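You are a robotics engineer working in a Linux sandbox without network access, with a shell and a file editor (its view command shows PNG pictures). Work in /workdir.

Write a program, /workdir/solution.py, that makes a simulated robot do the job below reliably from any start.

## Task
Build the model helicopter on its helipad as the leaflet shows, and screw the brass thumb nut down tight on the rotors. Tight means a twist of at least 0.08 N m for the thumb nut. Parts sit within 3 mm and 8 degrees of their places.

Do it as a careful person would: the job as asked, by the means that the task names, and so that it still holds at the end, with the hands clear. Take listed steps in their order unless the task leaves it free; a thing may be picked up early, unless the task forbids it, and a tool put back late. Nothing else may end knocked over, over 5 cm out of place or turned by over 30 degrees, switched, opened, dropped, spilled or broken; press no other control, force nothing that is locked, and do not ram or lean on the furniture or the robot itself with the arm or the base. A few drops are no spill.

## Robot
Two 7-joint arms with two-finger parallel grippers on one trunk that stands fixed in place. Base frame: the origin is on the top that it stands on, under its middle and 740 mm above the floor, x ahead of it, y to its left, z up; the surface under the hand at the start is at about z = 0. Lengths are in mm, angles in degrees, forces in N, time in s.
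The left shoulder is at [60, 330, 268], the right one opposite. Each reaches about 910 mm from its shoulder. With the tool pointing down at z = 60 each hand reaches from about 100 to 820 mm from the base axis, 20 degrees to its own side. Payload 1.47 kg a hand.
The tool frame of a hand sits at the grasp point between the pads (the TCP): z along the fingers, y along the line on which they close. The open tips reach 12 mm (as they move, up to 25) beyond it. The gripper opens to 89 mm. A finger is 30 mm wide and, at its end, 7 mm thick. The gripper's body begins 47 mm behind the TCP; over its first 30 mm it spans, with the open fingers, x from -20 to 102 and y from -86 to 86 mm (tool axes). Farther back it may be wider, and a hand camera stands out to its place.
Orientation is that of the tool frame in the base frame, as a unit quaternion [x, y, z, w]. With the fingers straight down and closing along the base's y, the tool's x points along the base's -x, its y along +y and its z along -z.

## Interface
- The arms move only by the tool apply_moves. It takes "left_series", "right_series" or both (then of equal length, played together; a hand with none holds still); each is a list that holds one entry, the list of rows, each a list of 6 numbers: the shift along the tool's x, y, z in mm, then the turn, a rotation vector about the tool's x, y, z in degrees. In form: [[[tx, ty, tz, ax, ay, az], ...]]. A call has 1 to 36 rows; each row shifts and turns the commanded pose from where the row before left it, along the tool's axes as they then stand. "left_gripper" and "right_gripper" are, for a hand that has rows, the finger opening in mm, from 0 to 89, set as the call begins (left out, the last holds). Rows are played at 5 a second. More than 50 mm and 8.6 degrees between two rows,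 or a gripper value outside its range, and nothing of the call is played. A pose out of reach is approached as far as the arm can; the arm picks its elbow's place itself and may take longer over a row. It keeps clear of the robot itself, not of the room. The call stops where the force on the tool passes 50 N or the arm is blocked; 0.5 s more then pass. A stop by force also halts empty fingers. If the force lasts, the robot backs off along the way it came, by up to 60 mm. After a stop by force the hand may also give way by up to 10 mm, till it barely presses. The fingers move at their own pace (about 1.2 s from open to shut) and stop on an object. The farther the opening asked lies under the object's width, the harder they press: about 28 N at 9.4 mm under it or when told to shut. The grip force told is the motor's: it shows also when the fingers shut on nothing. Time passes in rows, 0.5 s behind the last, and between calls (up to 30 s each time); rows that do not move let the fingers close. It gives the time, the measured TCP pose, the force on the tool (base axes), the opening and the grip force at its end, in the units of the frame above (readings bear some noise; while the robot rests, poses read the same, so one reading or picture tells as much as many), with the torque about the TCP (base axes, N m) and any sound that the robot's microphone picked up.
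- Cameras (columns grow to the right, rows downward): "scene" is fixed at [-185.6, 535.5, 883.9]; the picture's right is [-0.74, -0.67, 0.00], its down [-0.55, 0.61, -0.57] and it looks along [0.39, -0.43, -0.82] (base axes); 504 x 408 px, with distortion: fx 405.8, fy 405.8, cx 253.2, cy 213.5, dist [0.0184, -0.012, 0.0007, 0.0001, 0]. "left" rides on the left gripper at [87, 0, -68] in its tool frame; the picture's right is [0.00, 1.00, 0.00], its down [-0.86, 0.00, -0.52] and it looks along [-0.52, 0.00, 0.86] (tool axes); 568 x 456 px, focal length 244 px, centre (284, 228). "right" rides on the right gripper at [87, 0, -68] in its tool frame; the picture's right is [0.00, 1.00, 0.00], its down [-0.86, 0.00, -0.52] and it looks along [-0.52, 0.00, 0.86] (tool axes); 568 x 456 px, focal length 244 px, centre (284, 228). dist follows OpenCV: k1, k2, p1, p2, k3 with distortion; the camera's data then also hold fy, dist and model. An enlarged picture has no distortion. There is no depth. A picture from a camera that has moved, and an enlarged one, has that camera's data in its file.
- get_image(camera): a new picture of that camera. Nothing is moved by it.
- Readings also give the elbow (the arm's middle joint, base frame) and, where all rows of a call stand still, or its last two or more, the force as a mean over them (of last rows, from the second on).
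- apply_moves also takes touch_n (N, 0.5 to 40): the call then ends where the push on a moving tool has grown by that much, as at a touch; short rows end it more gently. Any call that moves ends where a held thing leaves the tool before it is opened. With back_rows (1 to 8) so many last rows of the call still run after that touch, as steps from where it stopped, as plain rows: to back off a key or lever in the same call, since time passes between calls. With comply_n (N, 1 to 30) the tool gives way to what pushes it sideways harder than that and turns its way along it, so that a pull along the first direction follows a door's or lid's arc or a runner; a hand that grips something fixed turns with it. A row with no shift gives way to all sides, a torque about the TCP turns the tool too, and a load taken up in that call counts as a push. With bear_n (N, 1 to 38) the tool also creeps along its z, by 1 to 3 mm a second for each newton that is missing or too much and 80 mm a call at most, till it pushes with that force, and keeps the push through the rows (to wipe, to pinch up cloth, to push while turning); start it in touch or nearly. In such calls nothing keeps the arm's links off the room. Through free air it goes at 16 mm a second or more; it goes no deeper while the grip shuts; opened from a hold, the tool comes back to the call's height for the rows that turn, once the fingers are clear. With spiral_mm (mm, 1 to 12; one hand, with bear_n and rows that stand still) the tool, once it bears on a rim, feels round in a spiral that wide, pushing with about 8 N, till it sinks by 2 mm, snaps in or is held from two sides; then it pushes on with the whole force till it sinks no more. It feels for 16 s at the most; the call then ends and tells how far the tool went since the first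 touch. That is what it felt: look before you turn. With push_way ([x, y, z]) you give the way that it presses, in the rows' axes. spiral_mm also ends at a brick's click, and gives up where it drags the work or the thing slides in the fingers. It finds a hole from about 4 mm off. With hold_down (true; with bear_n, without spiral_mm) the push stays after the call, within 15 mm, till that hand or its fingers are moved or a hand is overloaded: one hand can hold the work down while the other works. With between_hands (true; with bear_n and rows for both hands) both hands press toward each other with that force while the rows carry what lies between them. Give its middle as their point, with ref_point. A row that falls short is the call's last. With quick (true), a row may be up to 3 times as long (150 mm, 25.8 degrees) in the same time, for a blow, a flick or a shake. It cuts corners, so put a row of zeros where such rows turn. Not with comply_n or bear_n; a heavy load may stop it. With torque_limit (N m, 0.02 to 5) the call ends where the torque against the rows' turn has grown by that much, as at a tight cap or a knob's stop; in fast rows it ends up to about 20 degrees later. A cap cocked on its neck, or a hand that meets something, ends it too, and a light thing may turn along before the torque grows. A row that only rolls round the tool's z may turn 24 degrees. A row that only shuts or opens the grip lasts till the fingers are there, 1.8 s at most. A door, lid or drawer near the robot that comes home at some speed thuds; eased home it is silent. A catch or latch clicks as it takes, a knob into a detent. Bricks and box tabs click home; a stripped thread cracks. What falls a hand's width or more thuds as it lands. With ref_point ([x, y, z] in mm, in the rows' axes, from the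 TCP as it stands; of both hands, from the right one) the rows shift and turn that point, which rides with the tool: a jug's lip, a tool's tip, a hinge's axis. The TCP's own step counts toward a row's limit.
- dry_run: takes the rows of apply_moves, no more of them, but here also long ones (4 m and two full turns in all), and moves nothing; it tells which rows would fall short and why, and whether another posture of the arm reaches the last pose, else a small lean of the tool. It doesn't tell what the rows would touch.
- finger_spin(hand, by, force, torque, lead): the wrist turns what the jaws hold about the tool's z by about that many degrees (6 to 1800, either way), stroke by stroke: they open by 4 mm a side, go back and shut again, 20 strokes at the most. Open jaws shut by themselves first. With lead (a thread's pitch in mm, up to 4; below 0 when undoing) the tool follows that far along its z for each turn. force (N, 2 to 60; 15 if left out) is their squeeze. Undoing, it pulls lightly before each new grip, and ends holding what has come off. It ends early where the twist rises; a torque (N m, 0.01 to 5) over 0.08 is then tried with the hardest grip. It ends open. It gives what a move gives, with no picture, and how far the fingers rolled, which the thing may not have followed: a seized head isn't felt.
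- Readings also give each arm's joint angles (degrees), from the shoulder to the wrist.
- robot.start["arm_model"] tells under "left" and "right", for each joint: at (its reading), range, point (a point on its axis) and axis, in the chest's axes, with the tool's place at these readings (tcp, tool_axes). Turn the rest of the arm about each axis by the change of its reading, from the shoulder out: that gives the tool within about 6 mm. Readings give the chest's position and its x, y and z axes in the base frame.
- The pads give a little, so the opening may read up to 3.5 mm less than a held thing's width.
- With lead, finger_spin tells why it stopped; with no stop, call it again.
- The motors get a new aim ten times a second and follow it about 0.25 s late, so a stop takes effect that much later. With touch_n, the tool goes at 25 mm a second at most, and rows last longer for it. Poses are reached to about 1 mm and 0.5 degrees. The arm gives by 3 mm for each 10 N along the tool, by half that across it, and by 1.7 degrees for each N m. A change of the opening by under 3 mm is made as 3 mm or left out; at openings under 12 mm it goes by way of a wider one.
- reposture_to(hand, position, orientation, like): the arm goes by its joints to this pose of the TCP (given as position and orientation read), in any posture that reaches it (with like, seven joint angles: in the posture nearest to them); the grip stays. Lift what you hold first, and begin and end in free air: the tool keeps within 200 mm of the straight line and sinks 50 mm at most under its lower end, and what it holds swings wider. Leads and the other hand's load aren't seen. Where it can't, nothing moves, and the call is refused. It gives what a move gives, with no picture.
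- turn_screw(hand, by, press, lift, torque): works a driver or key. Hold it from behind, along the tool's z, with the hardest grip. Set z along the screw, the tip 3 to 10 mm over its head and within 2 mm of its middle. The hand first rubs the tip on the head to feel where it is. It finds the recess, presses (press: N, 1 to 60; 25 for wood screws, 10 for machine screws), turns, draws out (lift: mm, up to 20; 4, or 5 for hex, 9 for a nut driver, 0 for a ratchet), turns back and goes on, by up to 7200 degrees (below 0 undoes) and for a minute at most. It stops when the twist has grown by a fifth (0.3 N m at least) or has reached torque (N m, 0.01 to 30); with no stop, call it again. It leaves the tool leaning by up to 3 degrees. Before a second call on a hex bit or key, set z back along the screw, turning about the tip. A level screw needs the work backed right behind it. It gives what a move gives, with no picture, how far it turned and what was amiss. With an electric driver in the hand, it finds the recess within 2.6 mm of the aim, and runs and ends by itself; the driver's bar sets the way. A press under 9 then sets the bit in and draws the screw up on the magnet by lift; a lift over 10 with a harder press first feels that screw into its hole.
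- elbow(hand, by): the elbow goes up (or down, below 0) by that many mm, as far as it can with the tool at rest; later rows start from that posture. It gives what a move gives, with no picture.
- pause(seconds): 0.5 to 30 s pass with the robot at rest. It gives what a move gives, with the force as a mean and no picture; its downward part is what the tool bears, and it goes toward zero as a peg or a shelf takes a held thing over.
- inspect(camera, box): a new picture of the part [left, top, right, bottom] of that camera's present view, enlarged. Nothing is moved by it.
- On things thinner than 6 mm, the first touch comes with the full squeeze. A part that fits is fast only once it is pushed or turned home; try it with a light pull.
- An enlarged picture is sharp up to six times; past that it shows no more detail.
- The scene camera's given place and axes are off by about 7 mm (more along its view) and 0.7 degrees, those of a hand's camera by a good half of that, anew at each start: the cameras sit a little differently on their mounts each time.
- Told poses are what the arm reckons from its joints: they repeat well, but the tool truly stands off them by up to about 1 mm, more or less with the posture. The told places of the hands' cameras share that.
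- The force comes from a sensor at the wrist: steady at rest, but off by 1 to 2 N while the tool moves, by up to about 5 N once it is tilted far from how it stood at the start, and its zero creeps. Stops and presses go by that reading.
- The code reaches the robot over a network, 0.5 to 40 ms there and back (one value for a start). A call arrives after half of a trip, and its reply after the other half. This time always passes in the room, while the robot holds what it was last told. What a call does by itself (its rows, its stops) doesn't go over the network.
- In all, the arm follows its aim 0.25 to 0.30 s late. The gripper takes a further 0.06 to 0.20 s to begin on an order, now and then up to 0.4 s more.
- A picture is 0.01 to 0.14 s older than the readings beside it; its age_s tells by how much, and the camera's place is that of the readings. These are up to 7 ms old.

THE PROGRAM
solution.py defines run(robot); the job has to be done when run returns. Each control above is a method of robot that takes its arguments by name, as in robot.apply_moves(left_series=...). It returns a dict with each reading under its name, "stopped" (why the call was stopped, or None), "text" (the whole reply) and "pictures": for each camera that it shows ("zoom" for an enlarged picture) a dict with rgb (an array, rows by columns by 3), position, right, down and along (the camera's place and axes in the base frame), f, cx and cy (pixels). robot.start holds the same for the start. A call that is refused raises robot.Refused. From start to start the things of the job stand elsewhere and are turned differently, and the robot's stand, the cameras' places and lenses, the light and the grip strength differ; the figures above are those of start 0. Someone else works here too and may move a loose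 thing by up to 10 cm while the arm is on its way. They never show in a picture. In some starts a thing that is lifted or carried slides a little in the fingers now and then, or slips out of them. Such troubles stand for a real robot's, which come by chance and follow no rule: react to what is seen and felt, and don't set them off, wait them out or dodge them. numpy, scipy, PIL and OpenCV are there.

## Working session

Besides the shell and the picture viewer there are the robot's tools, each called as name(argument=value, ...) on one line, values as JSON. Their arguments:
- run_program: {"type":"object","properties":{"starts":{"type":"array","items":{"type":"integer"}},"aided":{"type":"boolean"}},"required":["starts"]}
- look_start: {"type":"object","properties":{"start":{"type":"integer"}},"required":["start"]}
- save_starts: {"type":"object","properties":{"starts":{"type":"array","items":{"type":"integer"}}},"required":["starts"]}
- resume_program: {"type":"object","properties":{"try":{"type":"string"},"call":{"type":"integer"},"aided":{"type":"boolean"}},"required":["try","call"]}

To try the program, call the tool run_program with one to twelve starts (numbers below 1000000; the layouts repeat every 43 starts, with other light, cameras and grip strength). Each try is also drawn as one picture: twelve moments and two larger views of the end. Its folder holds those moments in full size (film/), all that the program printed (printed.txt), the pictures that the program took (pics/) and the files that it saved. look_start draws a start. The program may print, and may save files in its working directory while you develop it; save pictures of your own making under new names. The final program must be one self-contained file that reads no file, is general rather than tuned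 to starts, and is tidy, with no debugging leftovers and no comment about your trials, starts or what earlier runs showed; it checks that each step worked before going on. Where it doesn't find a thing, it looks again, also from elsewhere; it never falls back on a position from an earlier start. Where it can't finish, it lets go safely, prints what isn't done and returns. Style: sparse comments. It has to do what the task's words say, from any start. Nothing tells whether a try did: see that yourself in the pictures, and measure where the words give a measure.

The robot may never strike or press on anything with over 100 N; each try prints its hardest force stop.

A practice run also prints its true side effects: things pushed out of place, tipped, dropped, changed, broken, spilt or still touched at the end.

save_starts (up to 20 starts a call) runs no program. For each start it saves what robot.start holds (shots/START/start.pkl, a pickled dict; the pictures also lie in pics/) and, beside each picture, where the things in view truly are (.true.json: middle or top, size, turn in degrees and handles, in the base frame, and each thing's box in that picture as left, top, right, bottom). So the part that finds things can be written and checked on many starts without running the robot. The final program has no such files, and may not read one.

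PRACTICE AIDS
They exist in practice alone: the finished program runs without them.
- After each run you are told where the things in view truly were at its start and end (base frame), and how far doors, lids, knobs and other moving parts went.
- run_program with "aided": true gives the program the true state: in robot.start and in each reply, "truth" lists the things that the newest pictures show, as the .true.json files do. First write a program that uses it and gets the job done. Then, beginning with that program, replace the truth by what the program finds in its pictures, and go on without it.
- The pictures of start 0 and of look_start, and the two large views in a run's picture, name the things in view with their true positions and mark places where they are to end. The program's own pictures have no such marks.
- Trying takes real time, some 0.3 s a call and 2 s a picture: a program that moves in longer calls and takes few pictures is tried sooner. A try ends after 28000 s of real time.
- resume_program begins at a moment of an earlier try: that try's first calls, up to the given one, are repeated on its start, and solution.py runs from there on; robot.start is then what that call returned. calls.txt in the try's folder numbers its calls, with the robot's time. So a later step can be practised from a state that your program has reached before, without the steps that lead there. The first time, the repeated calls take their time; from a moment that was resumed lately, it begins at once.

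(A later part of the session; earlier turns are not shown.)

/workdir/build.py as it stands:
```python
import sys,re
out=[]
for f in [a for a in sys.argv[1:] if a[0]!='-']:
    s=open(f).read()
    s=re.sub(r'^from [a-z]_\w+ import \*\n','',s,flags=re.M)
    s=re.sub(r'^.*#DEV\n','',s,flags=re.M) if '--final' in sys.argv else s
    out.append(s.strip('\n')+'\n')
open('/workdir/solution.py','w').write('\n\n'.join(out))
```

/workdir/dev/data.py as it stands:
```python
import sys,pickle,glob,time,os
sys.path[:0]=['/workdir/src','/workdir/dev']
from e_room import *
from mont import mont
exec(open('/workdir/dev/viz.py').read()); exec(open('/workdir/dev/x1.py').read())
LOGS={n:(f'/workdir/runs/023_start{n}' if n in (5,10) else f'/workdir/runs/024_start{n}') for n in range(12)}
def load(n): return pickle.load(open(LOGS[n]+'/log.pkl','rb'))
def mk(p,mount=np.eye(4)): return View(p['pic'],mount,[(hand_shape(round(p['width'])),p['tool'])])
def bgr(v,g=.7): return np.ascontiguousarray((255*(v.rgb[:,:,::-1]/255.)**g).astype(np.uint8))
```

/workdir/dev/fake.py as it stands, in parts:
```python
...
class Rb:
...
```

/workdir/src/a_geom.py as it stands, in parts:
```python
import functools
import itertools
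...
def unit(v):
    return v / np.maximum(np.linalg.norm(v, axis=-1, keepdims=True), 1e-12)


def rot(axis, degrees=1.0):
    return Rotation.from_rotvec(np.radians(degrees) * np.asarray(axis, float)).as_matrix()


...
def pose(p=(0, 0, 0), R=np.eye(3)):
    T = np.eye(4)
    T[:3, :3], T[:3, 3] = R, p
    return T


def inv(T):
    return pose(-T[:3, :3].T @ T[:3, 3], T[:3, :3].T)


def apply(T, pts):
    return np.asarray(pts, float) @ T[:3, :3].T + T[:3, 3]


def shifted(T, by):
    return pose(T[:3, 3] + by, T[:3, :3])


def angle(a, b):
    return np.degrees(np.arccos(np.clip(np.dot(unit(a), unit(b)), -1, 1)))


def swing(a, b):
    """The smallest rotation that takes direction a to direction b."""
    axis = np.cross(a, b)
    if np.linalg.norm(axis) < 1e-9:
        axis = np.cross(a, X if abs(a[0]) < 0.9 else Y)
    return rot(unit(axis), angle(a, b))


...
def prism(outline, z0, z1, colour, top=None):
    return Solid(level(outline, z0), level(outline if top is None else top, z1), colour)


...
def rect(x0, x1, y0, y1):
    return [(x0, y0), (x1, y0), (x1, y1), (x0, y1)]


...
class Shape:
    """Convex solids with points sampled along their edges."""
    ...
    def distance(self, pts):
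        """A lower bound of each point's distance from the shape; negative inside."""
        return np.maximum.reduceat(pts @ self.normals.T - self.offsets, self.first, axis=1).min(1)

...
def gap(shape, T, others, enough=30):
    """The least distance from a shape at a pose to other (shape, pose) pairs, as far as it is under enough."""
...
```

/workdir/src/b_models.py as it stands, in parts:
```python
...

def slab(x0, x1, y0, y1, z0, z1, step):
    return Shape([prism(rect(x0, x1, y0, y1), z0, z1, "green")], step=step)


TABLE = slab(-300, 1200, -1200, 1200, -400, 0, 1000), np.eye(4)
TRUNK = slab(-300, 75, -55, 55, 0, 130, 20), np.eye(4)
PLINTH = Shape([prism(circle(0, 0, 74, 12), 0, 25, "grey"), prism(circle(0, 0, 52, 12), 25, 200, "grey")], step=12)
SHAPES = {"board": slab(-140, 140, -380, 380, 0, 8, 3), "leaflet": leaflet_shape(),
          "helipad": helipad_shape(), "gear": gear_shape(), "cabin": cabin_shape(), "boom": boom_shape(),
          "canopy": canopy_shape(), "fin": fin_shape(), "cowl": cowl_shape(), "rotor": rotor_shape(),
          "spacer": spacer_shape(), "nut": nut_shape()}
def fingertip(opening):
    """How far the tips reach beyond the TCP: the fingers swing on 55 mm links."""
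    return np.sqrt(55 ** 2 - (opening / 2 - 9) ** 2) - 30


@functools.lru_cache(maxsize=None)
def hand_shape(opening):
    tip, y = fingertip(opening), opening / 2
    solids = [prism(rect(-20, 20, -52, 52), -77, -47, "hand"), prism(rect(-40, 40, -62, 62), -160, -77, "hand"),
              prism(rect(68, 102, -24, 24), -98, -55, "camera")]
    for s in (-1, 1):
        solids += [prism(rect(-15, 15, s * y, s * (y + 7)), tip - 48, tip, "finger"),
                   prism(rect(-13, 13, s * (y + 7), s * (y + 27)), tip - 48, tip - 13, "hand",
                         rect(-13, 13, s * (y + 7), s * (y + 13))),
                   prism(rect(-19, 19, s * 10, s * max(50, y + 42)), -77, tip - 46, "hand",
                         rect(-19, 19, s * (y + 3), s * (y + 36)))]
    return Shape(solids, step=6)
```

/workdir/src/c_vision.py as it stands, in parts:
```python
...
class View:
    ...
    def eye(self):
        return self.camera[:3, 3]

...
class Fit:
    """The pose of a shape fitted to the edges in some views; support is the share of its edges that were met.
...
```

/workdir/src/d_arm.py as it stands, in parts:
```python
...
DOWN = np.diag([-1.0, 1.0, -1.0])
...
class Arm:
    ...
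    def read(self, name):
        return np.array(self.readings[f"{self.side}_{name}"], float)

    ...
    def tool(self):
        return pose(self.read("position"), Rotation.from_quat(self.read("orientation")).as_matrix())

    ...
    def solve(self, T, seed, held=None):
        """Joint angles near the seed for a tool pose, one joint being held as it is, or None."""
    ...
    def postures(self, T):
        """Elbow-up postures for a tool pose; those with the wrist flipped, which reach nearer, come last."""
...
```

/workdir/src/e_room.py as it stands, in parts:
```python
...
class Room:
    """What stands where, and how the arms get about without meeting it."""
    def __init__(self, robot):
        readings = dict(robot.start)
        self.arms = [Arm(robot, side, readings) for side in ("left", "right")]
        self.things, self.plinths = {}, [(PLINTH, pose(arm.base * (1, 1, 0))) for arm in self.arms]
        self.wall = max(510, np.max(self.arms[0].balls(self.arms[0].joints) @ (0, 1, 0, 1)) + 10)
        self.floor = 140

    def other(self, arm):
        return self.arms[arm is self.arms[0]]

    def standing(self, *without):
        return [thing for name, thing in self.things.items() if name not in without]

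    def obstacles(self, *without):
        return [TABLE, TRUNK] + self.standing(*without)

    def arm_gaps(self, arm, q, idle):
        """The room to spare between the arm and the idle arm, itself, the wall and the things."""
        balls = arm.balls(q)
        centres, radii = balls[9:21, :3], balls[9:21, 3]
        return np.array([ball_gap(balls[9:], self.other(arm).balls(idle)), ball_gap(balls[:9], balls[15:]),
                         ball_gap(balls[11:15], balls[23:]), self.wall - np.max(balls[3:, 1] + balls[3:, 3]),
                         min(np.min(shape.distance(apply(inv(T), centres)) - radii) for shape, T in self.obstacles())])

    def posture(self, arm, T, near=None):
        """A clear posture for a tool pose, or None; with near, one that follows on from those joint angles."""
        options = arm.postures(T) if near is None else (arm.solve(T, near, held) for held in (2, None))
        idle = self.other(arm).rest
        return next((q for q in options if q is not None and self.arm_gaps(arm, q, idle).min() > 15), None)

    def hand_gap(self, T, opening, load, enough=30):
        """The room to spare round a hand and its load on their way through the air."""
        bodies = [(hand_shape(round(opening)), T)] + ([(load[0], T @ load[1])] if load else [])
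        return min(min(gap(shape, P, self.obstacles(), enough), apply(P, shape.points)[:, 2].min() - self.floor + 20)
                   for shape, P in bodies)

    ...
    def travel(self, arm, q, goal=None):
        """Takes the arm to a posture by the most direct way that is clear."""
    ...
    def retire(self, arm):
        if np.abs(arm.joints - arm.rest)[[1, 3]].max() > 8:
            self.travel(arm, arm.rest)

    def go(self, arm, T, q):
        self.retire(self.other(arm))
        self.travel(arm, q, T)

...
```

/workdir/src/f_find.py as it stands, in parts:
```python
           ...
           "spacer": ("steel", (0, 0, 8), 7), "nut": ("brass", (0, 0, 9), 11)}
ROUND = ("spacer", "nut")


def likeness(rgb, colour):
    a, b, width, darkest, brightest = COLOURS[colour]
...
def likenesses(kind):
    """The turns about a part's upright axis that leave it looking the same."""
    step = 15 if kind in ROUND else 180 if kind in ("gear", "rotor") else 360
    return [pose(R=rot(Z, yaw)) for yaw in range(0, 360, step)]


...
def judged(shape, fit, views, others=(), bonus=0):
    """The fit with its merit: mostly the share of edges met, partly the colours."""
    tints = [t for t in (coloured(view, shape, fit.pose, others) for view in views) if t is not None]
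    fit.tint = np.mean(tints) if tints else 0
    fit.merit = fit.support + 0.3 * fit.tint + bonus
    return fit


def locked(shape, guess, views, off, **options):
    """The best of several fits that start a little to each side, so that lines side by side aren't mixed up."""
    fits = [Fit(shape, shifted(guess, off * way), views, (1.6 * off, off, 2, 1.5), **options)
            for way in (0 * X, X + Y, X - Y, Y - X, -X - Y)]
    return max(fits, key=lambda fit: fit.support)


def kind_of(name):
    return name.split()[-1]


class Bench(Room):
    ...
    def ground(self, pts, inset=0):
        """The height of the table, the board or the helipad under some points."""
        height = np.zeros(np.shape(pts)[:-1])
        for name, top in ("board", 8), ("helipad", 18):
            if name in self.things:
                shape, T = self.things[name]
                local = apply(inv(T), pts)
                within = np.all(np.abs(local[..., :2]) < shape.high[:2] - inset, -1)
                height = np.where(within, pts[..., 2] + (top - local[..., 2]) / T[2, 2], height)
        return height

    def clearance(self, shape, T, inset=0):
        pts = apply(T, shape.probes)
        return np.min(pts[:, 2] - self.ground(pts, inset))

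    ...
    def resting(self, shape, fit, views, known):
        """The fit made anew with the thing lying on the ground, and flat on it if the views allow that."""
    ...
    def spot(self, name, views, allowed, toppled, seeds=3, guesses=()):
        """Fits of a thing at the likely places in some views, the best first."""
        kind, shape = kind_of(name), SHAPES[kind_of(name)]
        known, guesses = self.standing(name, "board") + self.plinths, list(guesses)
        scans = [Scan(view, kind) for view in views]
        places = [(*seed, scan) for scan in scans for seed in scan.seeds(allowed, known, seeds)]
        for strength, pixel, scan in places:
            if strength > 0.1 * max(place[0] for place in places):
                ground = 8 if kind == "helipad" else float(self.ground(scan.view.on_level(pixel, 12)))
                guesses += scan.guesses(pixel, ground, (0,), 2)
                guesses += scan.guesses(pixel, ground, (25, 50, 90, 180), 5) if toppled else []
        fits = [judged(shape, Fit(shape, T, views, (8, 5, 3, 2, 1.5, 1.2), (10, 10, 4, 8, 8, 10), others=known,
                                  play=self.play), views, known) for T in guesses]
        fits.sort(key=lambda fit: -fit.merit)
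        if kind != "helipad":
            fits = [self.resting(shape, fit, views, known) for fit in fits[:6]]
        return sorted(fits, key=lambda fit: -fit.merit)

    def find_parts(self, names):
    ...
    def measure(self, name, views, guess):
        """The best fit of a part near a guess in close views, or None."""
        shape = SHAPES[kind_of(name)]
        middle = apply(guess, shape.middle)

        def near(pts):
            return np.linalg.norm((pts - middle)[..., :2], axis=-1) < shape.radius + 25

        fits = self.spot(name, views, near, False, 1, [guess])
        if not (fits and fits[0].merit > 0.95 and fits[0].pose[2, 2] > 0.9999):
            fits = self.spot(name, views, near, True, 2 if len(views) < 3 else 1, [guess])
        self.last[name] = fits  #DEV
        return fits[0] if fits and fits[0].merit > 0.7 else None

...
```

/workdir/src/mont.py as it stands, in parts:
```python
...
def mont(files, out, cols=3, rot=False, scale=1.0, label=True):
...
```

```bash
cd /workdir && python3 - <<'EOF'
s=open('src/b_models.py').read()
s=s.replace('''def slab(x0, x1, y0, y1, z0, z1, step):
    return Shape([prism(rect(x0, x1, y0, y1), z0, z1, "green")], step=step)


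TABLE = slab(-300, 1200, -1200, 1200, -400, 0, 1000), np.eye(4)
TRUNK = slab(-300, 75, -55, 55, 0, 130, 20), np.eye(4)
''','''def board_shape():
    strips = [prism(rect(82, 108, y - 4, y + 4), 8, 11, "wood") for y in (215, 300)]
    return Shape([prism(rect(-140, 140, -380, 380), 0, 8, "green")] + strips, step=3)


TABLE = Shape([prism(rect(-300, 1200, -1200, 1200), -400, 0, "wood")], step=1000), np.eye(4)
TRUNK = Shape([prism(rect(-300, 75, -55, 55), 0, 130, "dark")], step=20), np.eye(4)
''').replace('slab(-140, 140, -380, 380, 0, 8, 3)','board_shape()')
s=s.replace('''def hand_shape(opening):
''','''def hand_shape(opening, fingers=True):
''').replace("    return Shape(solids, step=6)","    return Shape([s for s in solids if fingers or s.colour != \"finger\"], step=6)")
open('src/b_models.py','w').write(s)

s=open('src/f_find.py').read()
a=s.index('        for name, top in ("board", 8)'); b=s.index('        return height')
s=s[:a]+'''        for name, count in ("board", 3), ("helipad", 1):
            if name in self.things:
                shape, T = self.things[name]
                local = apply(inv(T), pts)
                for solid in shape.solids[:count]:
                    low, high = solid.points.min(0), solid.points.max(0)
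                    within = np.all(((local > low + inset) & (local < high - inset))[..., :2], -1)
                    height = np.where(within, pts[..., 2] + (high[2] - local[..., 2]) / T[2, 2], height)
'''+s[b:]
s=s.replace('''ROUND = ("spacer", "nut")
''','''ROUND = ("spacer", "nut")
# Turned over about a line at this height, these parts look the same or nearly so.
TURNOVER = {"cowl": 8, "spacer": 6, "rotor": 9.5, "nut": 8.5}
''')
s=s.replace('''        fits = [judged(shape, Fit(shape, T, views, (8, 5, 3, 2, 1.5, 1.2), (10, 10, 4, 8, 8, 10), others=known,
                                  play=self.play), views, known) for T in guesses]
        fits.sort(key=lambda fit: -fit.merit)
        if kind != "helipad":
            fits = [self.resting(shape, fit, views, known) for fit in fits[:6]]
        return sorted(fits, key=lambda fit: -fit.merit)
''','''
        def fitted(poses, reaches):
            return [judged(shape, Fit(shape, T, views, reaches, (10, 10, 4, 8, 8, 10), others=known, play=self.play),
                           views, known) for T in poses]

        fits = ranked(fitted(guesses, (8, 5, 3, 2, 1.5, 1.2)))[:6]
        if toppled and kind in TURNOVER:
            fits += fitted([fit.pose @ pose((0, 0, 2 * TURNOVER[kind]), rot(X, 180)) for fit in fits[:3]], (3, 2, 1.2))
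            fits = [fit for fit in fits if kind in ("rotor", "nut") or fit.pose[2, 2] > -0.2]
        return fits if kind == "helipad" else ranked(self.resting(shape, fit, views, known) for fit in fits)
''')
s=s.replace('''def locked(shape''','''def ranked(fits):
    return sorted(fits, key=lambda fit: -fit.merit)


def locked(shape''')
s=s.replace("2 if len(views) < 3 else 1","2")
open('src/f_find.py','w').write(s)

s=open('src/e_room.py').read()
s=s.replace("self.floor = 140","self.floor = 122").replace(".min() - self.floor + 20)",".min() - self.floor + 18)")
open('src/e_room.py','w').write(s)
EOF
cat > src/g_plan.py <<'EOF'
from f_find import *

# In the leaflet's order: each part's support, its seat on that, and how far the pins or the mast reach into it.
STEPS = {"gear": ("helipad", (50, 0, 18), 24), "cabin": ("helipad", (53, 0, 33), 9), "boom": ("cabin", (-102, 0, 24), 9),
         "canopy": ("cabin", (47, 0, 16), 9), "cowl": ("cabin", (-7, 0, 42), 68), "fin": ("boom", (-54.5, 0, 15), 9),
         "rotor": ("cabin", (-3, 0, 58), 52), "spacer": ("cabin", (-3, 0, 72), 38),
         "second rotor": ("cabin", (-3, 0, 84), 26), "nut": ("cabin", (-3, 0, 104.4), 5.6)}

# A grip closes along an axis on a patch that is given by its middle and half sizes.
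Grip = collections.namedtuple("Grip", "axis middle half width cost")
GRIPS = {"gear": [Grip(X, (0, 0, 11), (0, 9, 4), 54, 0), Grip(Y, (0, 0, 3.5), (12, 0, 1), 56, 20)],
         "cabin": [Grip(Y, (18, 0, 31), (10, 0, 9), 44, 0), Grip(Y, (-24, 0, 31), (10, 0, 9), 44, 5),
                   Grip(X, (-3, 0, 38), (0, 12, 3), 64, 40)],
         "boom": [Grip(Y, (46, 0, 8), (10, 0, 5), 22, 0), Grip(Y, (10, 0, 8), (12, 0, 5), 21, 15)],
         "canopy": [Grip(Y, (0, 0, 7), (12, 0, 4), 41.5, 0), Grip(X, (0, 0, 7), (0, 8, 4), 34, 0)],
         "fin": [Grip(Y, (3, 0, 7), (11, 0, 4), 14, 0), Grip(rot(Y, -10.3) @ X, (2, 0, 10), (0, 3, 7), 29.7, 25)],
         "cowl": [Grip(Y, (0, 0, 10), (12, 0, 5), 34, 0), Grip(X, (0, 0, 10), (0, 9, 5), 52, 8)],
         "rotor": [Grip(Y, (0, 0, 8), (0, 0, 5), 22, 0), Grip(Z, (0, 0, 7), (7, 5, 0), 14, 10)],
         "spacer": [Grip(rot(Z, a) @ Y, (0, 0, 7), (0, 0, 4), 16, 0) for a in range(0, 180, 15)],
         "nut": [Grip(rot(Z, a) @ Y, (0, 0, 8.5), (0, 0, 3.5), 25.5, 0) for a in range(0, 180, 15)]}

# Which way up a part can rest, and from what tilt it falls into that rest when let go.
RESTS = {"gear": [(Z, 30)], "cabin": [(Z, 25)], "boom": [(Z, 15)], "canopy": [(Z, 25), (X, 15)], "fin": [(Z, 22)],
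         "cowl": [(Z, 35), (Y, 12), (-Y, 12)], "rotor": [(Z, 46), (Y, 28), (-Y, 28)], "spacer": [(Z, 32)],
         "nut": [(Z, 15), (X, 8), (Y, 8), (-X, 8), (-Y, 8)]}

# pick is the tool's pose in the room, tool its pose on the part once the jaws are shut.
Hold = collections.namedtuple("Hold", "cost grip pick tool")
Plan = collections.namedtuple("Plan", "cost arm hold opening goal")


def by_pose(method):
    """Remembers a planner's answers for poses that are much the same."""
    def remembered(self, key, T, *more):
        entry = method, key, *np.round(T[:3, :3] * 40).flat, *np.round(T[:3, 3] / 15)
        if entry not in self.memory:
            self.memory[entry] = method(self, key, T, *more)
        return self.memory[entry]
    return remembered


class Planner(Bench):
    """Chooses the arm and the hold for a part, and where to set it down if it can't go straight on."""

    def seat(self, name):
        support, place, _ = STEPS[name]
        return self.things[support][1] @ pose(place)

    def holds(self, name, for_seat):
        """The ways in which the jaws can close on the part as it lies with their tips clear of the ground."""
        T, found = self.things[name][1], []
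        tips = np.array([(side, 0, depth) for side in (0, -4, 4, -8, 8, -11, 11) for depth in np.arange(0, 12, 0.75)])
        for grip in GRIPS[kind_of(name)]:
            patch = np.unique(list(itertools.product(*np.linspace(-1, 1, 5) * np.array(grip.half)[:, None])), axis=0)
            corners = tips[:, None] + [(x, y * (grip.width / 2 + t), 0) for x in (-15, 15) for y in (-1, 1) for t in (0, 7)]
            down = X if grip.axis[2] > 0.9 else unit(grip.axis * grip.axis[2] - Z)
            for y, turn, roll in itertools.product((grip.axis, -grip.axis), range(0, 360, 10), (0, -12, 12)):
                z = rot(y, turn) @ down
                if (T[:3, :3] @ z)[2] > -0.5 or for_seat and z[2] > -0.8:
                    continue
                R = np.c_[np.cross(y, z), y, z]
                taken = T[:3, :3] @ R @ rot(X, roll)
                world = apply(T, grip.middle) + corners @ taken.T
                fits = np.min(world[..., 2] - self.ground(world, -2), 1) > 1.3
                if for_seat:
                    fits &= np.min(grip.middle[2] + corners @ R[2], 1) > 1.5
                across = (patch @ R)[None] - tips[:, None]
                cover = np.mean((np.abs(across[..., 0]) < 13) & (across[..., 2] < -0.4), 1)
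                cost = grip.cost + 60 * (1 - cover) + np.abs(tips[:, 0]) + 0.3 * tips[:, 2] + 3 * abs(roll)
                cost += 0.012 * angle(taken[:, 2], -Z) ** 2 + 0.35 * angle(taken[:, 1] * (1, 1, 0), taken[:, 1])
                cost += 0.5 * angle(z, -Z) * for_seat
                cost[~fits | (cover < 0.35)] = np.inf
                cheapest = cost.reshape(7, -1).argmin(1) + np.arange(7) * len(tips) // 7
                for k in {*cheapest, *(cheapest - 3)[cheapest % 16 >= 3]}:
                    if np.isfinite(cost[k]):
                        tcp = tips[k] - Z * fingertip(grip.width)
                        found.append(Hold(cost[k], grip, pose(apply(T, grip.middle) + taken @ tcp, taken),
                                          pose(grip.middle + R @ tcp, R)))
        return sorted(found, key=lambda hold: hold.cost)

    def hover(self, T, way, least, load=None):
        """The pose back along a way from T at which the hand is high enough to travel."""
        lowest = apply(T, hand_shape(20).points)[:, 2].min()
        if load:
            lowest = min(lowest, apply(T @ load[1], load[0].points)[:, 2].min())
        return shifted(T, way * least + Z * max(0, self.floor + 4 - lowest - way[2] * least))

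    @by_pose
    def effort(self, arm, T, top):
        """How awkward it is for an arm to come down from the top pose to T; infinite if it can't."""
        q = self.posture(arm, T)
        if q is None or self.posture(arm, top, q) is None:
            return np.inf
        leeway = np.minimum(q - arm.range[:, 0], arm.range[:, 1] - q)
        spare = self.arm_gaps(arm, q, self.other(arm).rest).min()
        far = np.linalg.norm((T[:3, 3] - arm.base)[:2])
        return 30 * (q[5] < 0) + np.sum(np.maximum(0, 22 - leeway)) + 0.6 * max(0, 40 - spare) + abs(far - 380) / 30

    def opening_for(self, name, hold):
        """The cost of the tightness round a part, and how wide to open for it."""
        part, others, width = [self.things[name]], self.standing(name, "board") + [TRUNK], round(hold.grip.width)
        ground = [TABLE, self.things["board"]]
        for more in (16, 10, 6):
            hand, body = hand_shape(width + more), hand_shape(width + more, False)
            spare = gap(hand, hold.pick, others, 12)
            if spare < 1.5 or gap(body, hold.pick, part + ground, 4) < 3.5:
                continue
            for back in (0, 12, 30, 60):
                T = hold.pick @ pose(-Z * back)
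                spare = min(spare, gap(hand, T, others, 12) if back else gap(hand_shape(width), T, others, 12))
                if spare < 1.5 or gap(hand, T, part + ground, 2) < 1:
                    break
            else:
                if spare > 6 or more == 6:
                    return 3 * (12 - spare) + 1.5 * (16 - more), width + more
        return np.inf, None

    def seating_gap(self, name, T, width):
        """The cost of the tightness round the hand when it sets a part on its seat; infinite if it doesn't fit."""
        others = self.obstacles(name)
        spare = gap(hand_shape(round(width) + 9, False), T, others, 12)
        if spare < 3.5 or min(gap(hand_shape(round(width) + more), T, others, 2) for more in (0, 9)) < 0.8:
            return np.inf
        return 1.5 * (12 - spare)

    def seating(self, name, arm, hold):
        """The cheapest of the seat's equal poses for this arm and hold, with its cost."""
        seat, options = self.seat(name), [(np.inf, 0, None)]
        for S in likenesses(kind_of(name)):
            T = seat @ S @ hold.tool
            cost = self.effort(arm, T, shifted(T, seat[:3, 2] * (STEPS[name][2] + 60)))
            if name == "nut" and np.isfinite(cost):
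                cost += sum(min(40, self.effort(arm, R, R)) for R in (T @ pose(R=rot(Z, by)) for by in (-60, 60))) / 2
            options.append((cost, len(options), S))
        best = np.inf, None
        for cost, _, S in sorted(options):
            if cost < best[0]:
                cost += self.seating_gap(name, seat @ S @ hold.tool, hold.grip.width)
                best = min(best, (cost, S), key=lambda option: option[0])
        return best

    def free_spots(self, name, count=4):
        """Open places on the board, in easy reach."""
        B, shape = self.things["board"][1], self.things[name][0]
        spots = apply(B, [(x, y, 8) for x in range(-90, 101, 20) for y in range(-330, 331, 20)])
        room = np.min([s.distance(apply(inv(T), spots + 8 * Z)) for s, T in self.standing(name, "board")], 0)
        room = np.minimum(room, np.linalg.norm(spots - apply(B, (95, 257, 8)), axis=1) - 35)
        merit = np.minimum(room, 90 + shape.radius / 3) - 0.12 * np.abs(spots[:, 1]) - 0.2 * np.abs(spots[:, 0] - 350)
        for _ in range(count):
            spot = spots[merit.argmax()]
            merit[np.linalg.norm(spots - spot, axis=1) < 90] = -np.inf
            yield spot

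    def releases(self, name, tool, width, up):
        """Attitudes, with costs and heights, in which to let a held part go so that it comes to rest more upright."""
        shape, hands = self.things[name][0], np.vstack([hand_shape(round(width) + more).points for more in (0, 10)])
        for rest, leeway in RESTS[kind_of(name)]:
            if rest[2] < 1 and angle(up, Z) < 120:
                continue
            for tilt in np.linspace(0, leeway, 4):
                axis = np.cross(rest, -tool[:3, 2])
                if np.linalg.norm(axis) < 0.1 and tilt:
                    break
                R = swing(rot(unit(axis), tilt) @ rest, Z)
                lean, rests_at = angle(R @ tool[:3, 2], -Z), -np.min(shape.points @ R[2])
                drop = max(0, 1.5 - np.min(apply(tool, hands) @ R[2]) - rests_at)
                if lean < 76 and drop < 5:
                    yield 0.008 * lean ** 2 + 0.4 * tilt + 5 * drop + 100 * (rest[2] < 1), pose(Z * (rests_at + drop), R)

    def setting_down(self, name, arm, tool, width, up):
        """The cheapest pose on the board in which this arm can let the part go, with its cost."""
        shape, others, best = self.things[name][0], self.standing(name, "board") + [TRUNK], (np.inf, None)
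        for cost, P in sorted(self.releases(name, tool, width, up), key=lambda option: option[0])[:2]:
            ahead = (P @ tool)[:3, 0] + 2 * (P @ tool)[:3, 2]
            P = pose(R=rot(Z, -np.degrees(np.arctan2(ahead[1], ahead[0])))) @ P
            for (rank, spot), yaw in itertools.product(enumerate(self.spots), range(0, 360, 30)):
                goal = pose(spot, rot(Z, yaw)) @ P
                T = goal @ tool
                total = cost + 4 * rank
                if total < best[0]:
                    total += self.effort(arm, T, self.hover(T, -T[:3, 2], 30))
                if total < best[0] and self.clearance(shape, goal, -15) > -0.5 and gap(shape, goal, others, 30) > 25:
                    spare = min(gap(hand_shape(round(width) + 10), T @ pose(-Z * back), others, 20) for back in (0, 30))
                    if spare > 10 and total + 20 - spare < best[0]:
                        best = total + 20 - spare, goal
        return best

    def plan(self, name, for_seat, banned=()):
        """The best way to take a part to its seat, or else to a free place; None if there is none."""
        self.memory, self.spots = {}, list(self.free_spots(name))
        up, holds = self.things[name][1][2, :3], self.holds(name, for_seat)
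        ahead = [0 if for_seat else min([c for c, _ in self.releases(name, h.tool, h.grip.width, up)] + [np.inf])
                 for h in holds[:1500]]
        best, complete = Plan(np.inf, *[None] * 4), 0
        for least, hold in sorted(zip(ahead, holds), key=lambda pair: pair[0] + pair[1].cost):
            if least + hold.cost + 8 >= best.cost or complete > 40:
                break
            top = self.hover(hold.pick, -hold.pick[:3, 2], 50)
            efforts = {arm: self.effort(arm, hold.pick, top) for arm in self.arms if arm not in banned}
            if least + hold.cost + min(efforts.values()) >= best.cost:
                continue
            tightness, opening = self.opening_for(name, hold)
            for arm, effort in efforts.items():
                cost = hold.cost + tightness + effort
                if least + cost < best.cost:
                    more, goal = (self.seating(name, arm, hold) if for_seat else
                                  self.setting_down(name, arm, hold.tool, hold.grip.width, up))
                    complete += goal is not None
                    if cost + more < best.cost:
                        best = Plan(cost + more, arm, hold, opening, goal)
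        return best if best.arm else None
EOF
sed -i 's/^import functools/import collections\nimport functools/' src/a_geom.py
cat > tmp/plan1.py <<'EOF'
import sys; sys.path.insert(0,'/workdir/dev')
from data import *
from g_plan import *
import fake
np.set_printoptions(precision=1,suppress=True,linewidth=200)
def state(n):
    M,th,w=pickle.load(open(f'tmp/st{n}.pkl','rb')); pl=Planner(fake.Rb(n)); pl.wall=w
    pl.things={k:(SHAPES[kind_of(k)],T) for k,T in th.items()}; return pl
def desc(pl,name,p,seat):
    h=p.hold; T=(pl.seat(name)@p.goal if seat else p.goal)@h.tool; tip=h.tool[:3,:3].T@(apply(h.tool,[0,0,fingertip(h.grip.width)])-h.grip.middle)
    q=pl.posture(p.arm,h.pick); q2=pl.posture(p.arm,T)
    return f"{p.arm.side[0]} c{p.cost:.0f}/{h.cost:.0f} w{h.grip.width:.0f}+{p.opening-round(h.grip.width)} lean {angle(h.pick[:3,2],-Z):.0f}>{angle(T[:3,2],-Z):.0f} s{tip[0]:.0f} d{tip[2]:.1f} {'F' if q is not None and q[5]<0 else ''}>{'F' if q2 is not None and q2[5]<0 else ''}"+('' if seat else f" tilt {angle(p.goal[:3,2],Z):.0f} drop {pl.clearance(pl.things[name][0],p.goal):.1f} at {p.goal[:2,3]}")
if __name__=='__main__':
  for n in map(int,sys.argv[1:]):
    pl=state(n); print('--',n); quiet=[]
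    for name in STEPS:
        t=time.time(); p=pl.plan(name,True); s=f'{name[-6:]:6s} '+(desc(pl,name,p,True) if p else 'none')+' t%.1f'%(time.time()-t)
        if not p or p.cost>110:
            t=time.time(); p2=pl.plan(name,False); s+=' | '+(desc(pl,name,p2,False) if p2 else 'NONE')+' t%.1f'%(time.time()-t)
        if not p or p.cost>50 or n==1: print(s)
        pl.things[name]=pl.things[name][0],pl.seat(name)
        if name=='cabin': pl.floor=62
EOF
export OMP_NUM_THREADS=1 OPENBLAS_NUM_THREADS=1; python3 tmp/plan1.py 0 1 2 3 4 5 > tmp/o1 2>&1 & python3 tmp/plan1.py 6 7 8 9 10 11 > tmp/o2 2>&1; wait; cat tmp/o1 tmp/o2
```

```text
-- 0
cabin  l c53/10 w44+16 lean 10>10 s-0 d11.2 F> t0.9
fin    none t0.0 | l c97/19 w14+16 lean 1>58 s8 d11.2 > tilt 22 drop 1.7 at [ 355.7 -111.3] t1.9
-- 1
gear   l c3/1 w54+16 lean 0>0 s0 d4.5 > t0.1
cabin  r c30/10 w44+16 lean 10>10 s-0 d11.2 > t0.5
boom   l c17/2 w22+16 lean 0>0 s0 d6.0 > t0.1
canopy l c18/1 w42+16 lean 0>0 s0 d4.5 > t0.1
cowl   l c15/2 w34+16 lean 0>0 s0 d6.0 > t0.1
fin    r c70/37 w14+6 lean 10>10 s4 d1.5 > t0.4
rotor  l c8/2 w22+16 lean 0>0 s0 d6.0 > t0.1
spacer r c23/1 w16+16 lean 0>0 s0 d4.5 > t1.8
 rotor r c11/2 w22+16 lean 0>0 s0 d6.0 > t0.1
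nut    l c12/1 w26+16 lean 0>0 s0 d4.5 > t0.8
-- 2
-- 3
fin    r c74/53 w14+16 lean 10>8 s11 d0.7 > t1.9
spacer l c72/47 w16+16 lean 16>28 s-11 d2.2 > t1.5
-- 4
canopy l c52/31 w42+16 lean 14>1 s0 d0.8 > t0.3
-- 5
fin    none t0.0 | r c179/66 w30+16 lean 9>68 s8 d0.7 F> tilt 22 drop 0.4 at [304.9 327. ] t0.4
spacer none t0.0 | r c94/9 w16+16 lean 13>68 s4 d1.5 > tilt 32 drop 2.1 at [ 346.2 -292.9] t1.3
nut    r c60/49 w26+16 lean 16>30 s4 d0.8 > t0.8
-- 6
canopy l c56/28 w42+16 lean 10>10 s0 d1.5 > t0.9
fin    none t0.0 | r c147/55 w30+16 lean 10>68 s4 d0.7 > tilt 22 drop 4.1 at [338.5  77.4] t0.4
-- 7
-- 8
gear   r c92/75 w54+16 lean 23>20 s4 d3.7 > t2.7
canopy r c114/53 w42+16 lean 17>10 s4 d0.8 F> t1.2 | r c52/28 w34+16 lean 33>12 s-4 d3.7 > tilt 8 drop -0.0 at [337.7  10.7] t1.0
-- 9
-- 10
fin    none t2.7 | NONE t4.5
 rotor none t0.0 | NONE t2.2
-- 11
```

```bash
cd /workdir && cat > tmp/a.py <<'EOF'
import sys; sys.path.insert(0,'/workdir/dev'); sys.path.insert(0,'/workdir/tmp')
from plan1 import *
pl=state(10); pl.memory={}
for k,(s,T) in pl.things.items(): print(k,T[:3,3],T[:3,2])
for name in ('fin','second rotor'):
    hs=pl.holds(name,False); print(name,len(hs)); up=pl.things[name][1][2,:3]
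    for h in hs[:8]:
        print('%.0f'%h.cost,h.grip.width,h.pick[:3,2],h.pick[:3,0],[round(pl.effort(a,h.pick,pl.hover(h.pick,-h.pick[:3,2],50)),0) for a in pl.arms],pl.opening_for(name,h),[round(c) for c,_ in pl.releases(name,h.tool,h.grip.width,up)],
          {k:round(gap(hand_shape(round(h.grip.width)+6),h.pick,[t],12),1) for k,t in pl.things.items() if gap(hand_shape(round(h.grip.width)+6),h.pick,[t],12)<5})
L=load(10); mont([bgr(mk(p),1) for p in L['pano'][::-1]],'tmp/a.png',2,scale=.55)
EOF
python3 tmp/a.py
```

```text
board [286.5  10.2  -0. ] [0. 0. 1.]
leaflet [463.   12.8  -0. ] [0. 0. 1.]
helipad [165.5  -9.    8. ] [-0.  0.  1.]
rotor [ 393.5 -312.4    8. ] [0. 0. 1.]
cabin [211.3 384.1   8. ] [ 0. -0.  1.]
boom [391.3 269.3   8. ] [-0. -0.  1.]
gear [244.  271.5   8. ] [0. 0. 1.]
cowl [ 337.  -159.9    8. ] [-0.  0.  1.]
fin [ 144.2 -288.5    8. ] [0. 0. 1.]
nut [ 278.1 -345.5    8. ] [0. 0. 1.]
spacer [333.4 160.    8. ] [-0.  0.  1.]
second rotor [461.2  39.6  11.2] [-1.   0.1 -0. ]
canopy [ 183.8 -204.5    8. ] [-0. -0.  1.]
fin 582
1 14 [-0. -0. -1.] [ 1.  -0.1 -0. ] [inf, inf] (0.0, 30) [0] {'board': np.float64(2.5), 'fin': np.float64(3.0)}
1 14 [-0. -0. -1.] [-1.   0.1  0. ] [inf, inf] (0.0, 30) [0] {'board': np.float64(2.5), 'fin': np.float64(3.0)}
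3 14 [ 0.2 -0.  -1. ] [ 1.  -0.1  0.2] [inf, inf] (inf, None) [20, 4, 6, 10] {'board': np.float64(-1.0), 'fin': np.float64(3.0)}
3 14 [ 0.2 -0.  -1. ] [-1.   0.1 -0.2] [inf, inf] (inf, None) [20, 4, 6, 10] {'board': np.float64(-1.0), 'fin': np.float64(3.0)}
7 14 [ 0.3 -0.  -0.9] [ 0.9 -0.1  0.3] [inf, inf] (inf, None) [25, 10, 9] {'board': np.float64(-2.8), 'fin': np.float64(3.0)}
7 14 [ 0.3 -0.  -0.9] [-0.9  0.1 -0.3] [inf, inf] (inf, None) [25, 10, 9] {'board': np.float64(-2.8), 'fin': np.float64(3.0)}
7 14 [ 0.2 -0.  -1. ] [ 1.  -0.1  0.2] [inf, inf] (0.0, 30) [8, 3, 6, 10] {'board': np.float64(1.3), 'fin': np.float64(3.0)}
7 14 [ 0.2 -0.  -1. ] [-1.   0.1 -0.2] [inf, inf] (0.0, 30) [8, 3, 6, 10] {'board': np.float64(1.3), 'fin': np.float64(3.0)}
second rotor 562
13 14 [ 0.  -0.1 -1. ] [-0.1 -1.   0. ] [np.float64(4.0), np.float64(5.0)] (inf, None) [] {'leaflet': np.float64(-8.3), 'second rotor': np.float64(3.0)}
13 14 [ 0.  -0.1 -1. ] [ 0.1  1.  -0. ] [np.float64(4.0), np.float64(5.0)] (inf, None) [] {'leaflet': np.float64(-8.3), 'second rotor': np.float64(3.0)}
14 14 [ 0.1  0.1 -1. ] [-0.1 -1.  -0.1] [np.float64(4.0), np.float64(5.0)] (inf, None) [47] {'leaflet': np.float64(-7.4), 'second rotor': np.float64(3.0)}
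14 14 [ 0.1  0.1 -1. ] [0.1 1.  0.1] [np.float64(4.0), np.float64(5.0)] (inf, None) [47] {'leaflet': np.float64(-7.4), 'second rotor': np.float64(3.0)}
17 14 [ 0.  -0.1 -1. ] [-0.1 -1.   0. ] [np.float64(4.0), np.float64(5.0)] (inf, None) [] {'leaflet': np.float64(-8.1), 'second rotor': np.float64(3.0)}
17 14 [ 0.  -0.1 -1. ] [-0.1 -1.   0. ] [np.float64(4.0), np.float64(5.0)] (inf, None) [] {'leaflet': np.float64(-8.6), 'second rotor': np.float64(3.0)}
17 14 [ 0.  -0.1 -1. ] [ 0.1  1.  -0. ] [np.float64(4.0), np.float64(5.0)] (inf, None) [] {'leaflet': np.float64(-8.6), 'second rotor': np.float64(3.0)}
17 14 [ 0.  -0.1 -1. ] [ 0.1  1.  -0. ] [np.float64(4.0), np.float64(5.0)] (inf, None) [] {'leaflet': np.float64(-8.1), 'second rotor': np.float64(3.0)}
```

View /workdir/tmp/a.png

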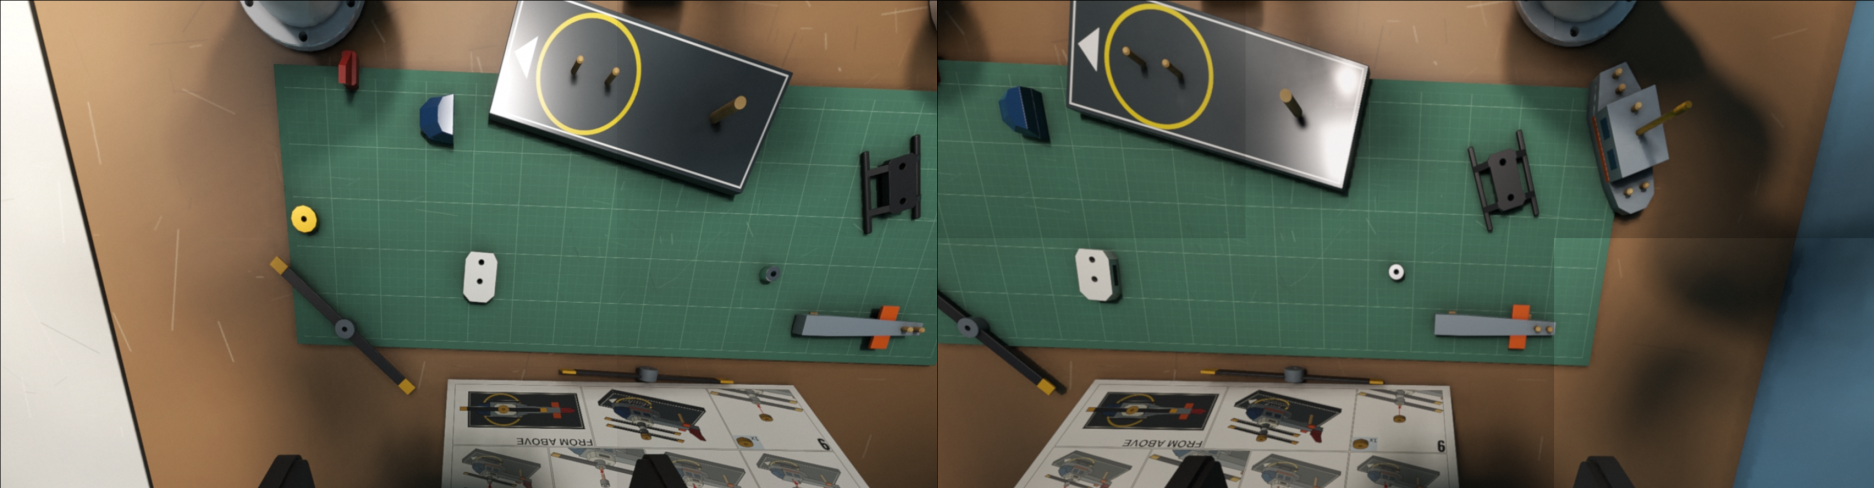

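```bash
cd /workdir && cat > tmp/a.py <<'EOF'
import sys; sys.path.insert(0,'/workdir/dev'); sys.path.insert(0,'/workdir/tmp')
from plan1 import *
pl=state(10); pl.memory={}
F=pl.things['fin'][1]
print(pl.arms[0].range.T)
for yaw in (0,180,90,270):
  for lean in (0,15,30,45,-15,-30):
    R=F[:3,:3]@rot(Z,yaw)@rot(Y,lean)@DOWN; T=pose(F[:3,3]+[0,0,5]-R[:,2]*24,R)
    if R[0,2]>.1: continue
    print(yaw,lean,R[:,2],R[:,0],end=' ')
    for a in pl.arms:
        print(a.side[0],[pl.arm_gaps(a,q,pl.other(a).rest)[:3].round().astype(int).tolist() for q in a.postures(T)],end=' ')
    print()
EOF
python3 tmp/a.py
```

```text
[[-175. -116. -175.   -3. -175.  -95. -175.]
 [ 175.  118.  175.  181.  175.  178.  175.]]
0 0 [-0. -0. -1.] [ 1.  -0.1 -0. ] l [[-1, 287, 200], [-1, 300, 186], [-1, 275, 207]] r [] 
0 -15 [-0.3  0.  -1. ] [ 1.  -0.1 -0.3] l [[5, 285, 202], [5, 297, 194], [5, 277, 196]] r [[399, 5, 161]] 
0 -30 [-0.5  0.1 -0.9] [ 0.9 -0.1 -0.5] l [[10, 288, 190], [10, 298, 192], [10, 282, 178]] r [[472, 10, 146], [442, 10, 151]] 
180 0 [-0. -0. -1.] [-1.   0.1  0. ] l [[-15, 287, 191], [-15, 300, 201], [-15, 275, 176]] r [] 
180 15 [-0.3  0.  -1. ] [-1.   0.1  0.3] l [[-11, 285, 176], [-11, 297, 189], [-10, 277, 159]] r [[467, -21, 164], [399, -11, 158]] 
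180 30 [-0.5  0.1 -0.9] [-0.9  0.1  0.5] l [[6, 288, 160], [6, 298, 175], [6, 282, 140]] r [[472, 6, 148], [442, 6, 143]] 
180 45 [-0.7  0.1 -0.7] [-0.7  0.1  0.7] l [[14, 291, 142], [15, 299, 158], [14, 286, 121]] r [[487, 15, 129], [483, 15, 124]] 
90 0 [-0. -0. -1.] [ 0.1  1.  -0. ] l [[-17, 287, 155], [-17, 275, 155]] r [] 
90 15 [ 0.   0.3 -1. ] [0.1 1.  0.3] l [[-33, 293, 126]] r [] 
90 30 [ 0.1  0.5 -0.9] [0.1 0.9 0.5] l [] r [] 
90 45 [ 0.1  0.7 -0.7] [0.1 0.7 0.7] l [] r [[503, -38, 159], [503, -38, 153]] 
90 -15 [-0.  -0.3 -1. ] [ 0.1  1.  -0.3] l [[1, 265, 169], [1, 252, 172], [-24, 276, 133], [-28, 276, 130]] r [[332, -33, 155]] 
90 -30 [-0.1 -0.5 -0.9] [ 0.1  0.9 -0.5] l [[6, 235, 180], [6, 278, 177], [6, 235, 188], [-15, 280, 178]] r [[263, 6, 146]] 
270 0 [-0. -0. -1.] [-0.1 -1.   0. ] l [[-17, 287, 230], [-17, 300, 224], [-17, 275, 227]] r [] 
270 15 [-0.  -0.3 -1. ] [-0.1 -1.   0.3] l [[1, 265, 224], [1, 287, 225], [1, 252, 222], [-24, 275, 135]] r [[332, -33, 168], [305, 1, 166]] 
270 30 [-0.1 -0.5 -0.9] [-0.1 -0.9  0.5] l [[6, 235, 203], [6, 278, 208], [6, 235, 206]] r [[263, 6, 156], [258, 6, 152]] 
270 45 [-0.1 -0.7 -0.7] [-0.1 -0.7  0.7] l [[9, 245, 178], [9, 219, 175], [9, 237, 187], [9, 251, 176]] r [[220, 9, 140], [229, 9, 133]] 
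270 -15 [ 0.   0.3 -1. ] [-0.1 -1.  -0.3] l [[-33, 301, 209], [-33, 309, 197], [-33, 293, 211]] r [] 
270 -30 [ 0.1  0.5 -0.9] [-0.1 -0.9 -0.5] l [] r [] 
```

```bash
cd /workdir && cat > t5.py <<'EOF'
import re
def run(robot):
    room=Room(robot); L,R=room.arms; room.wall=575
    room.things['leaflet']=SHAPES['leaflet'],pose([455,0,0])
    for a in (L,R): room.retire(a)
    u=rot(Z,27)@X; base=R.base*(1,1,0); first=True
    for a in (L,R):
      for yaw,lean in ((0,0),(0,-15),(0,-30),(180,0),(180,15),(180,30),(90,0)):
        Rm=rot(Z,27+yaw)@rot(Y,lean)@DOWN
        Rm=rot(Z,27+yaw+180)@rot(Y,lean)@DOWN
        tip=base+u*(190 if a is L else 170)+Z*12; T=pose(tip-Rm[:,2]*24,Rm); H=shifted(T,Z*130)
        qs=[q for q in a.postures(T) if room.arm_gaps(a,q,room.other(a).rest).min()>10]
        if not qs: print(a.side,yaw,lean,'no posture'); continue
        q=room.posture(a,H,qs[-1] if a is R else qs[0])
        if q is None: print(a.side,yaw,lean,'no hover'); continue
        try: room.go(a,H,q)
        except Trouble as e: print(e); continue
        out=[]
        for w in (30,89):
            a.grip(w)
            rows=[np.r_[Rm.T@(-Z*130),0,0,0].tolist()]+[np.r_[Rm.T@(-u*4),0,0,0].tolist()]*35
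            t=robot.dry_run(**{a.side+'_series':[rows]})['text']
            if first: print(t[:600]); first=False
            m=re.search(r'[Rr]ows? (\d+)',t); k=int(m.group(1)) if m else 0
            r=np.linalg.norm((tip-base)[:2])-4*(k-1); P=shifted(T,-u*4*(k-1)); qq=a.solve(P,q)
            g=None if qq is None else room.arm_gaps(a,qq,room.other(a).joints)[:2].min().round()
            out.append((w,int(r),g,re.sub(r'.*?[Rr]ows? \d+','',t,1,re.S)[:70] if w==30 else ''))
        print(a.side[0],yaw,lean,np.round(Rm[:,2]@u,2),np.round(Rm[:,0]@u,1),'F' if q[5]<0 else '',out)
EOF
python3 build.py src/a_geom.py src/b_models.py src/c_vision.py src/d_arm.py src/e_room.py t5.py
```

```text
(no output)
```

run_program(starts=[1], aided=true)

```text
start 1: the program ran to its end; ended at 93 s after 77 calls; force stops 0; side effects: none; picture: runs/025_start1/film.png
truly, at the start (base frame, mm): helipad middle [217.0, 5.0, 37.0], turned -90.0 degrees; landing gear middle [334.0, 117.0, 16.0], turned -136.0 degrees; cabin middle [265.0, 307.0, 63.0], turned -90.0 degrees; canopy middle [228.0, -342.0, 21.0], turned -113.0 degrees; tail boom middle [352.0, 297.0, 20.0], turned 86.0 degrees; tail fin middle [270.0, -395.0, 17.0], turned -12.0 degrees; engine cowl middle [281.0, -185.0, 16.0], turned -104.0 degrees; rotor middle [420.0, 55.0, 15.0], turned -84.0 degrees; rotor middle [350.0, -235.0, 15.0], turned -90.0 degrees; rotor spacer middle [183.0, 319.0, 14.0], turned 176.0 degrees; thumb nut middle [287.0, -287.0, 15.0], turned 158.0 degrees; helicopter leaflet middle [555.0, 5.0, 133.0], turned -90.0 degrees; helicopter project board middle [285.0, 5.0, 6.0], turned -90.0 degrees
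truly, at the end (base frame, mm): helipad middle [217.0, 5.0, 37.0], turned -90.0 degrees; landing gear middle [334.0, 117.0, 16.0], turned -136.0 degrees; cabin middle [265.0, 307.0, 63.0], turned -90.0 degrees; canopy middle [228.0, -342.0, 21.0], turned -113.0 degrees; tail boom middle [352.0, 297.0, 20.0], turned 86.0 degrees; tail fin middle [270.0, -395.0, 17.0], turned -12.0 degrees; engine cowl middle [281.0, -185.0, 16.0], turned -104.0 degrees; rotor middle [420.0, 55.0, 15.0], turned -84.0 degrees; rotor middle [350.0, -235.0, 15.0], turned -90.0 degrees; rotor spacer middle [183.0, 319.0, 14.0], turned 176.0 degrees; thumb nut middle [287.0, -287.0, 15.0], turned 158.0 degrees; helicopter project board middle [285.0, 5.0, 6.0], turned -90.0 degrees; helicopter leaflet middle [555.0, 5.0, 133.0], turned -90.0 degrees
left hand would fall short: row 19, 20, 21, 22, 23, 24, 25, 26, 27, 28, 29, 30, 31, 32, 33, 34, 35, 36 (row 19: the arm would meet the robot's body; short by 7.0 mm and 0.0 degrees; no clear posture reaches the last pose from here)
l 0 0 0.0 1.0  [(30, 117, np.float64(22.0), ', 20, 21, 22, 23, 24, 25, 26, 27, 28, 29, 30, 31, 32, 33, 34, 35, 36 ('), (89, 117, np.float64(22.0), '')]
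l 0 -15 -0.26 1.0  [(30, 89, np.float64(2.0), ', 27, 28, 29, 30, 31, 32, 33, 34, 35, 36 (row 26: the arm would meet t'), (89, 89, np.float64(2.0), '')]
l 0 -30 -0.5 0.9  [(30, 81, np.float64(0.0), ', 29, 30, 31, 32, 33, 34, 35, 36 (row 28: the arm would meet the robot'), (89, 73, np.float64(-7.0), '')]
l 180 0 0.0 -1.0  [(30, 173, np.float64(20.0), ', 6, 7, 8, 9, 10, 11, 12, 13, 14, 15, 16, 17, 18, 19, 20, 21, 22, 23, '), (89, 173, np.float64(20.0), '')]
l 180 15 -0.26 -1.0  [(30, 141, np.float64(19.0), ', 14, 15, 16, 17, 18, 19, 20, 21, 22, 23, 24, 25, 26, 27, 28, 29, 30, '), (89, 141, np.float64(19.0), '')]
l 180 30 -0.5 -0.9  [(30, 105, np.float64(14.0), ', 23, 24, 25, 26, 27, 28, 29, 30, 31, 32, 33, 34, 35, 36 (row 22: the '), (89, 105, np.float64(14.0), '')]
l 90 0 0.0 0.0  [(30, 141, np.float64(20.0), ', 14, 15, 16, 17, 18, 19, 20, 21, 22, 23, 24, 25, 26, 27, 28, 29, 30, '), (89, 157, np.float64(36.0), '')]
r 0 0 0.0 1.0 F [(30, 122, None, ', 14, 15, 16, 17, 18, 19, 20, 21, 22, 23, 24, 25, 26, 27, 28, 29, 30, '), (89, 122, None, '')]
r 0 -15 -0.26 1.0 F [(30, 98, np.float64(-10.0), ', 20, 21, 22, 23, 24, 25, 26, 27, 28, 29, 30, 31, 32, 33, 34, 35, 36 ('), (89, 98, np.float64(-10.0), '')]
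right 0 -30 no hover
right 180 0 no hover
right 180 15 no hover
right 180 30 no hover
r 90 0 0.0 0.0 F [(30, 142, np.float64(20.0), ', 9, 10, 11, 12, 13, 14, 15, 16, 17, 18, 19, 20, 21, 22, 23, 24, 25, 2'), (89, 158, np.float64(36.0), '')]
```

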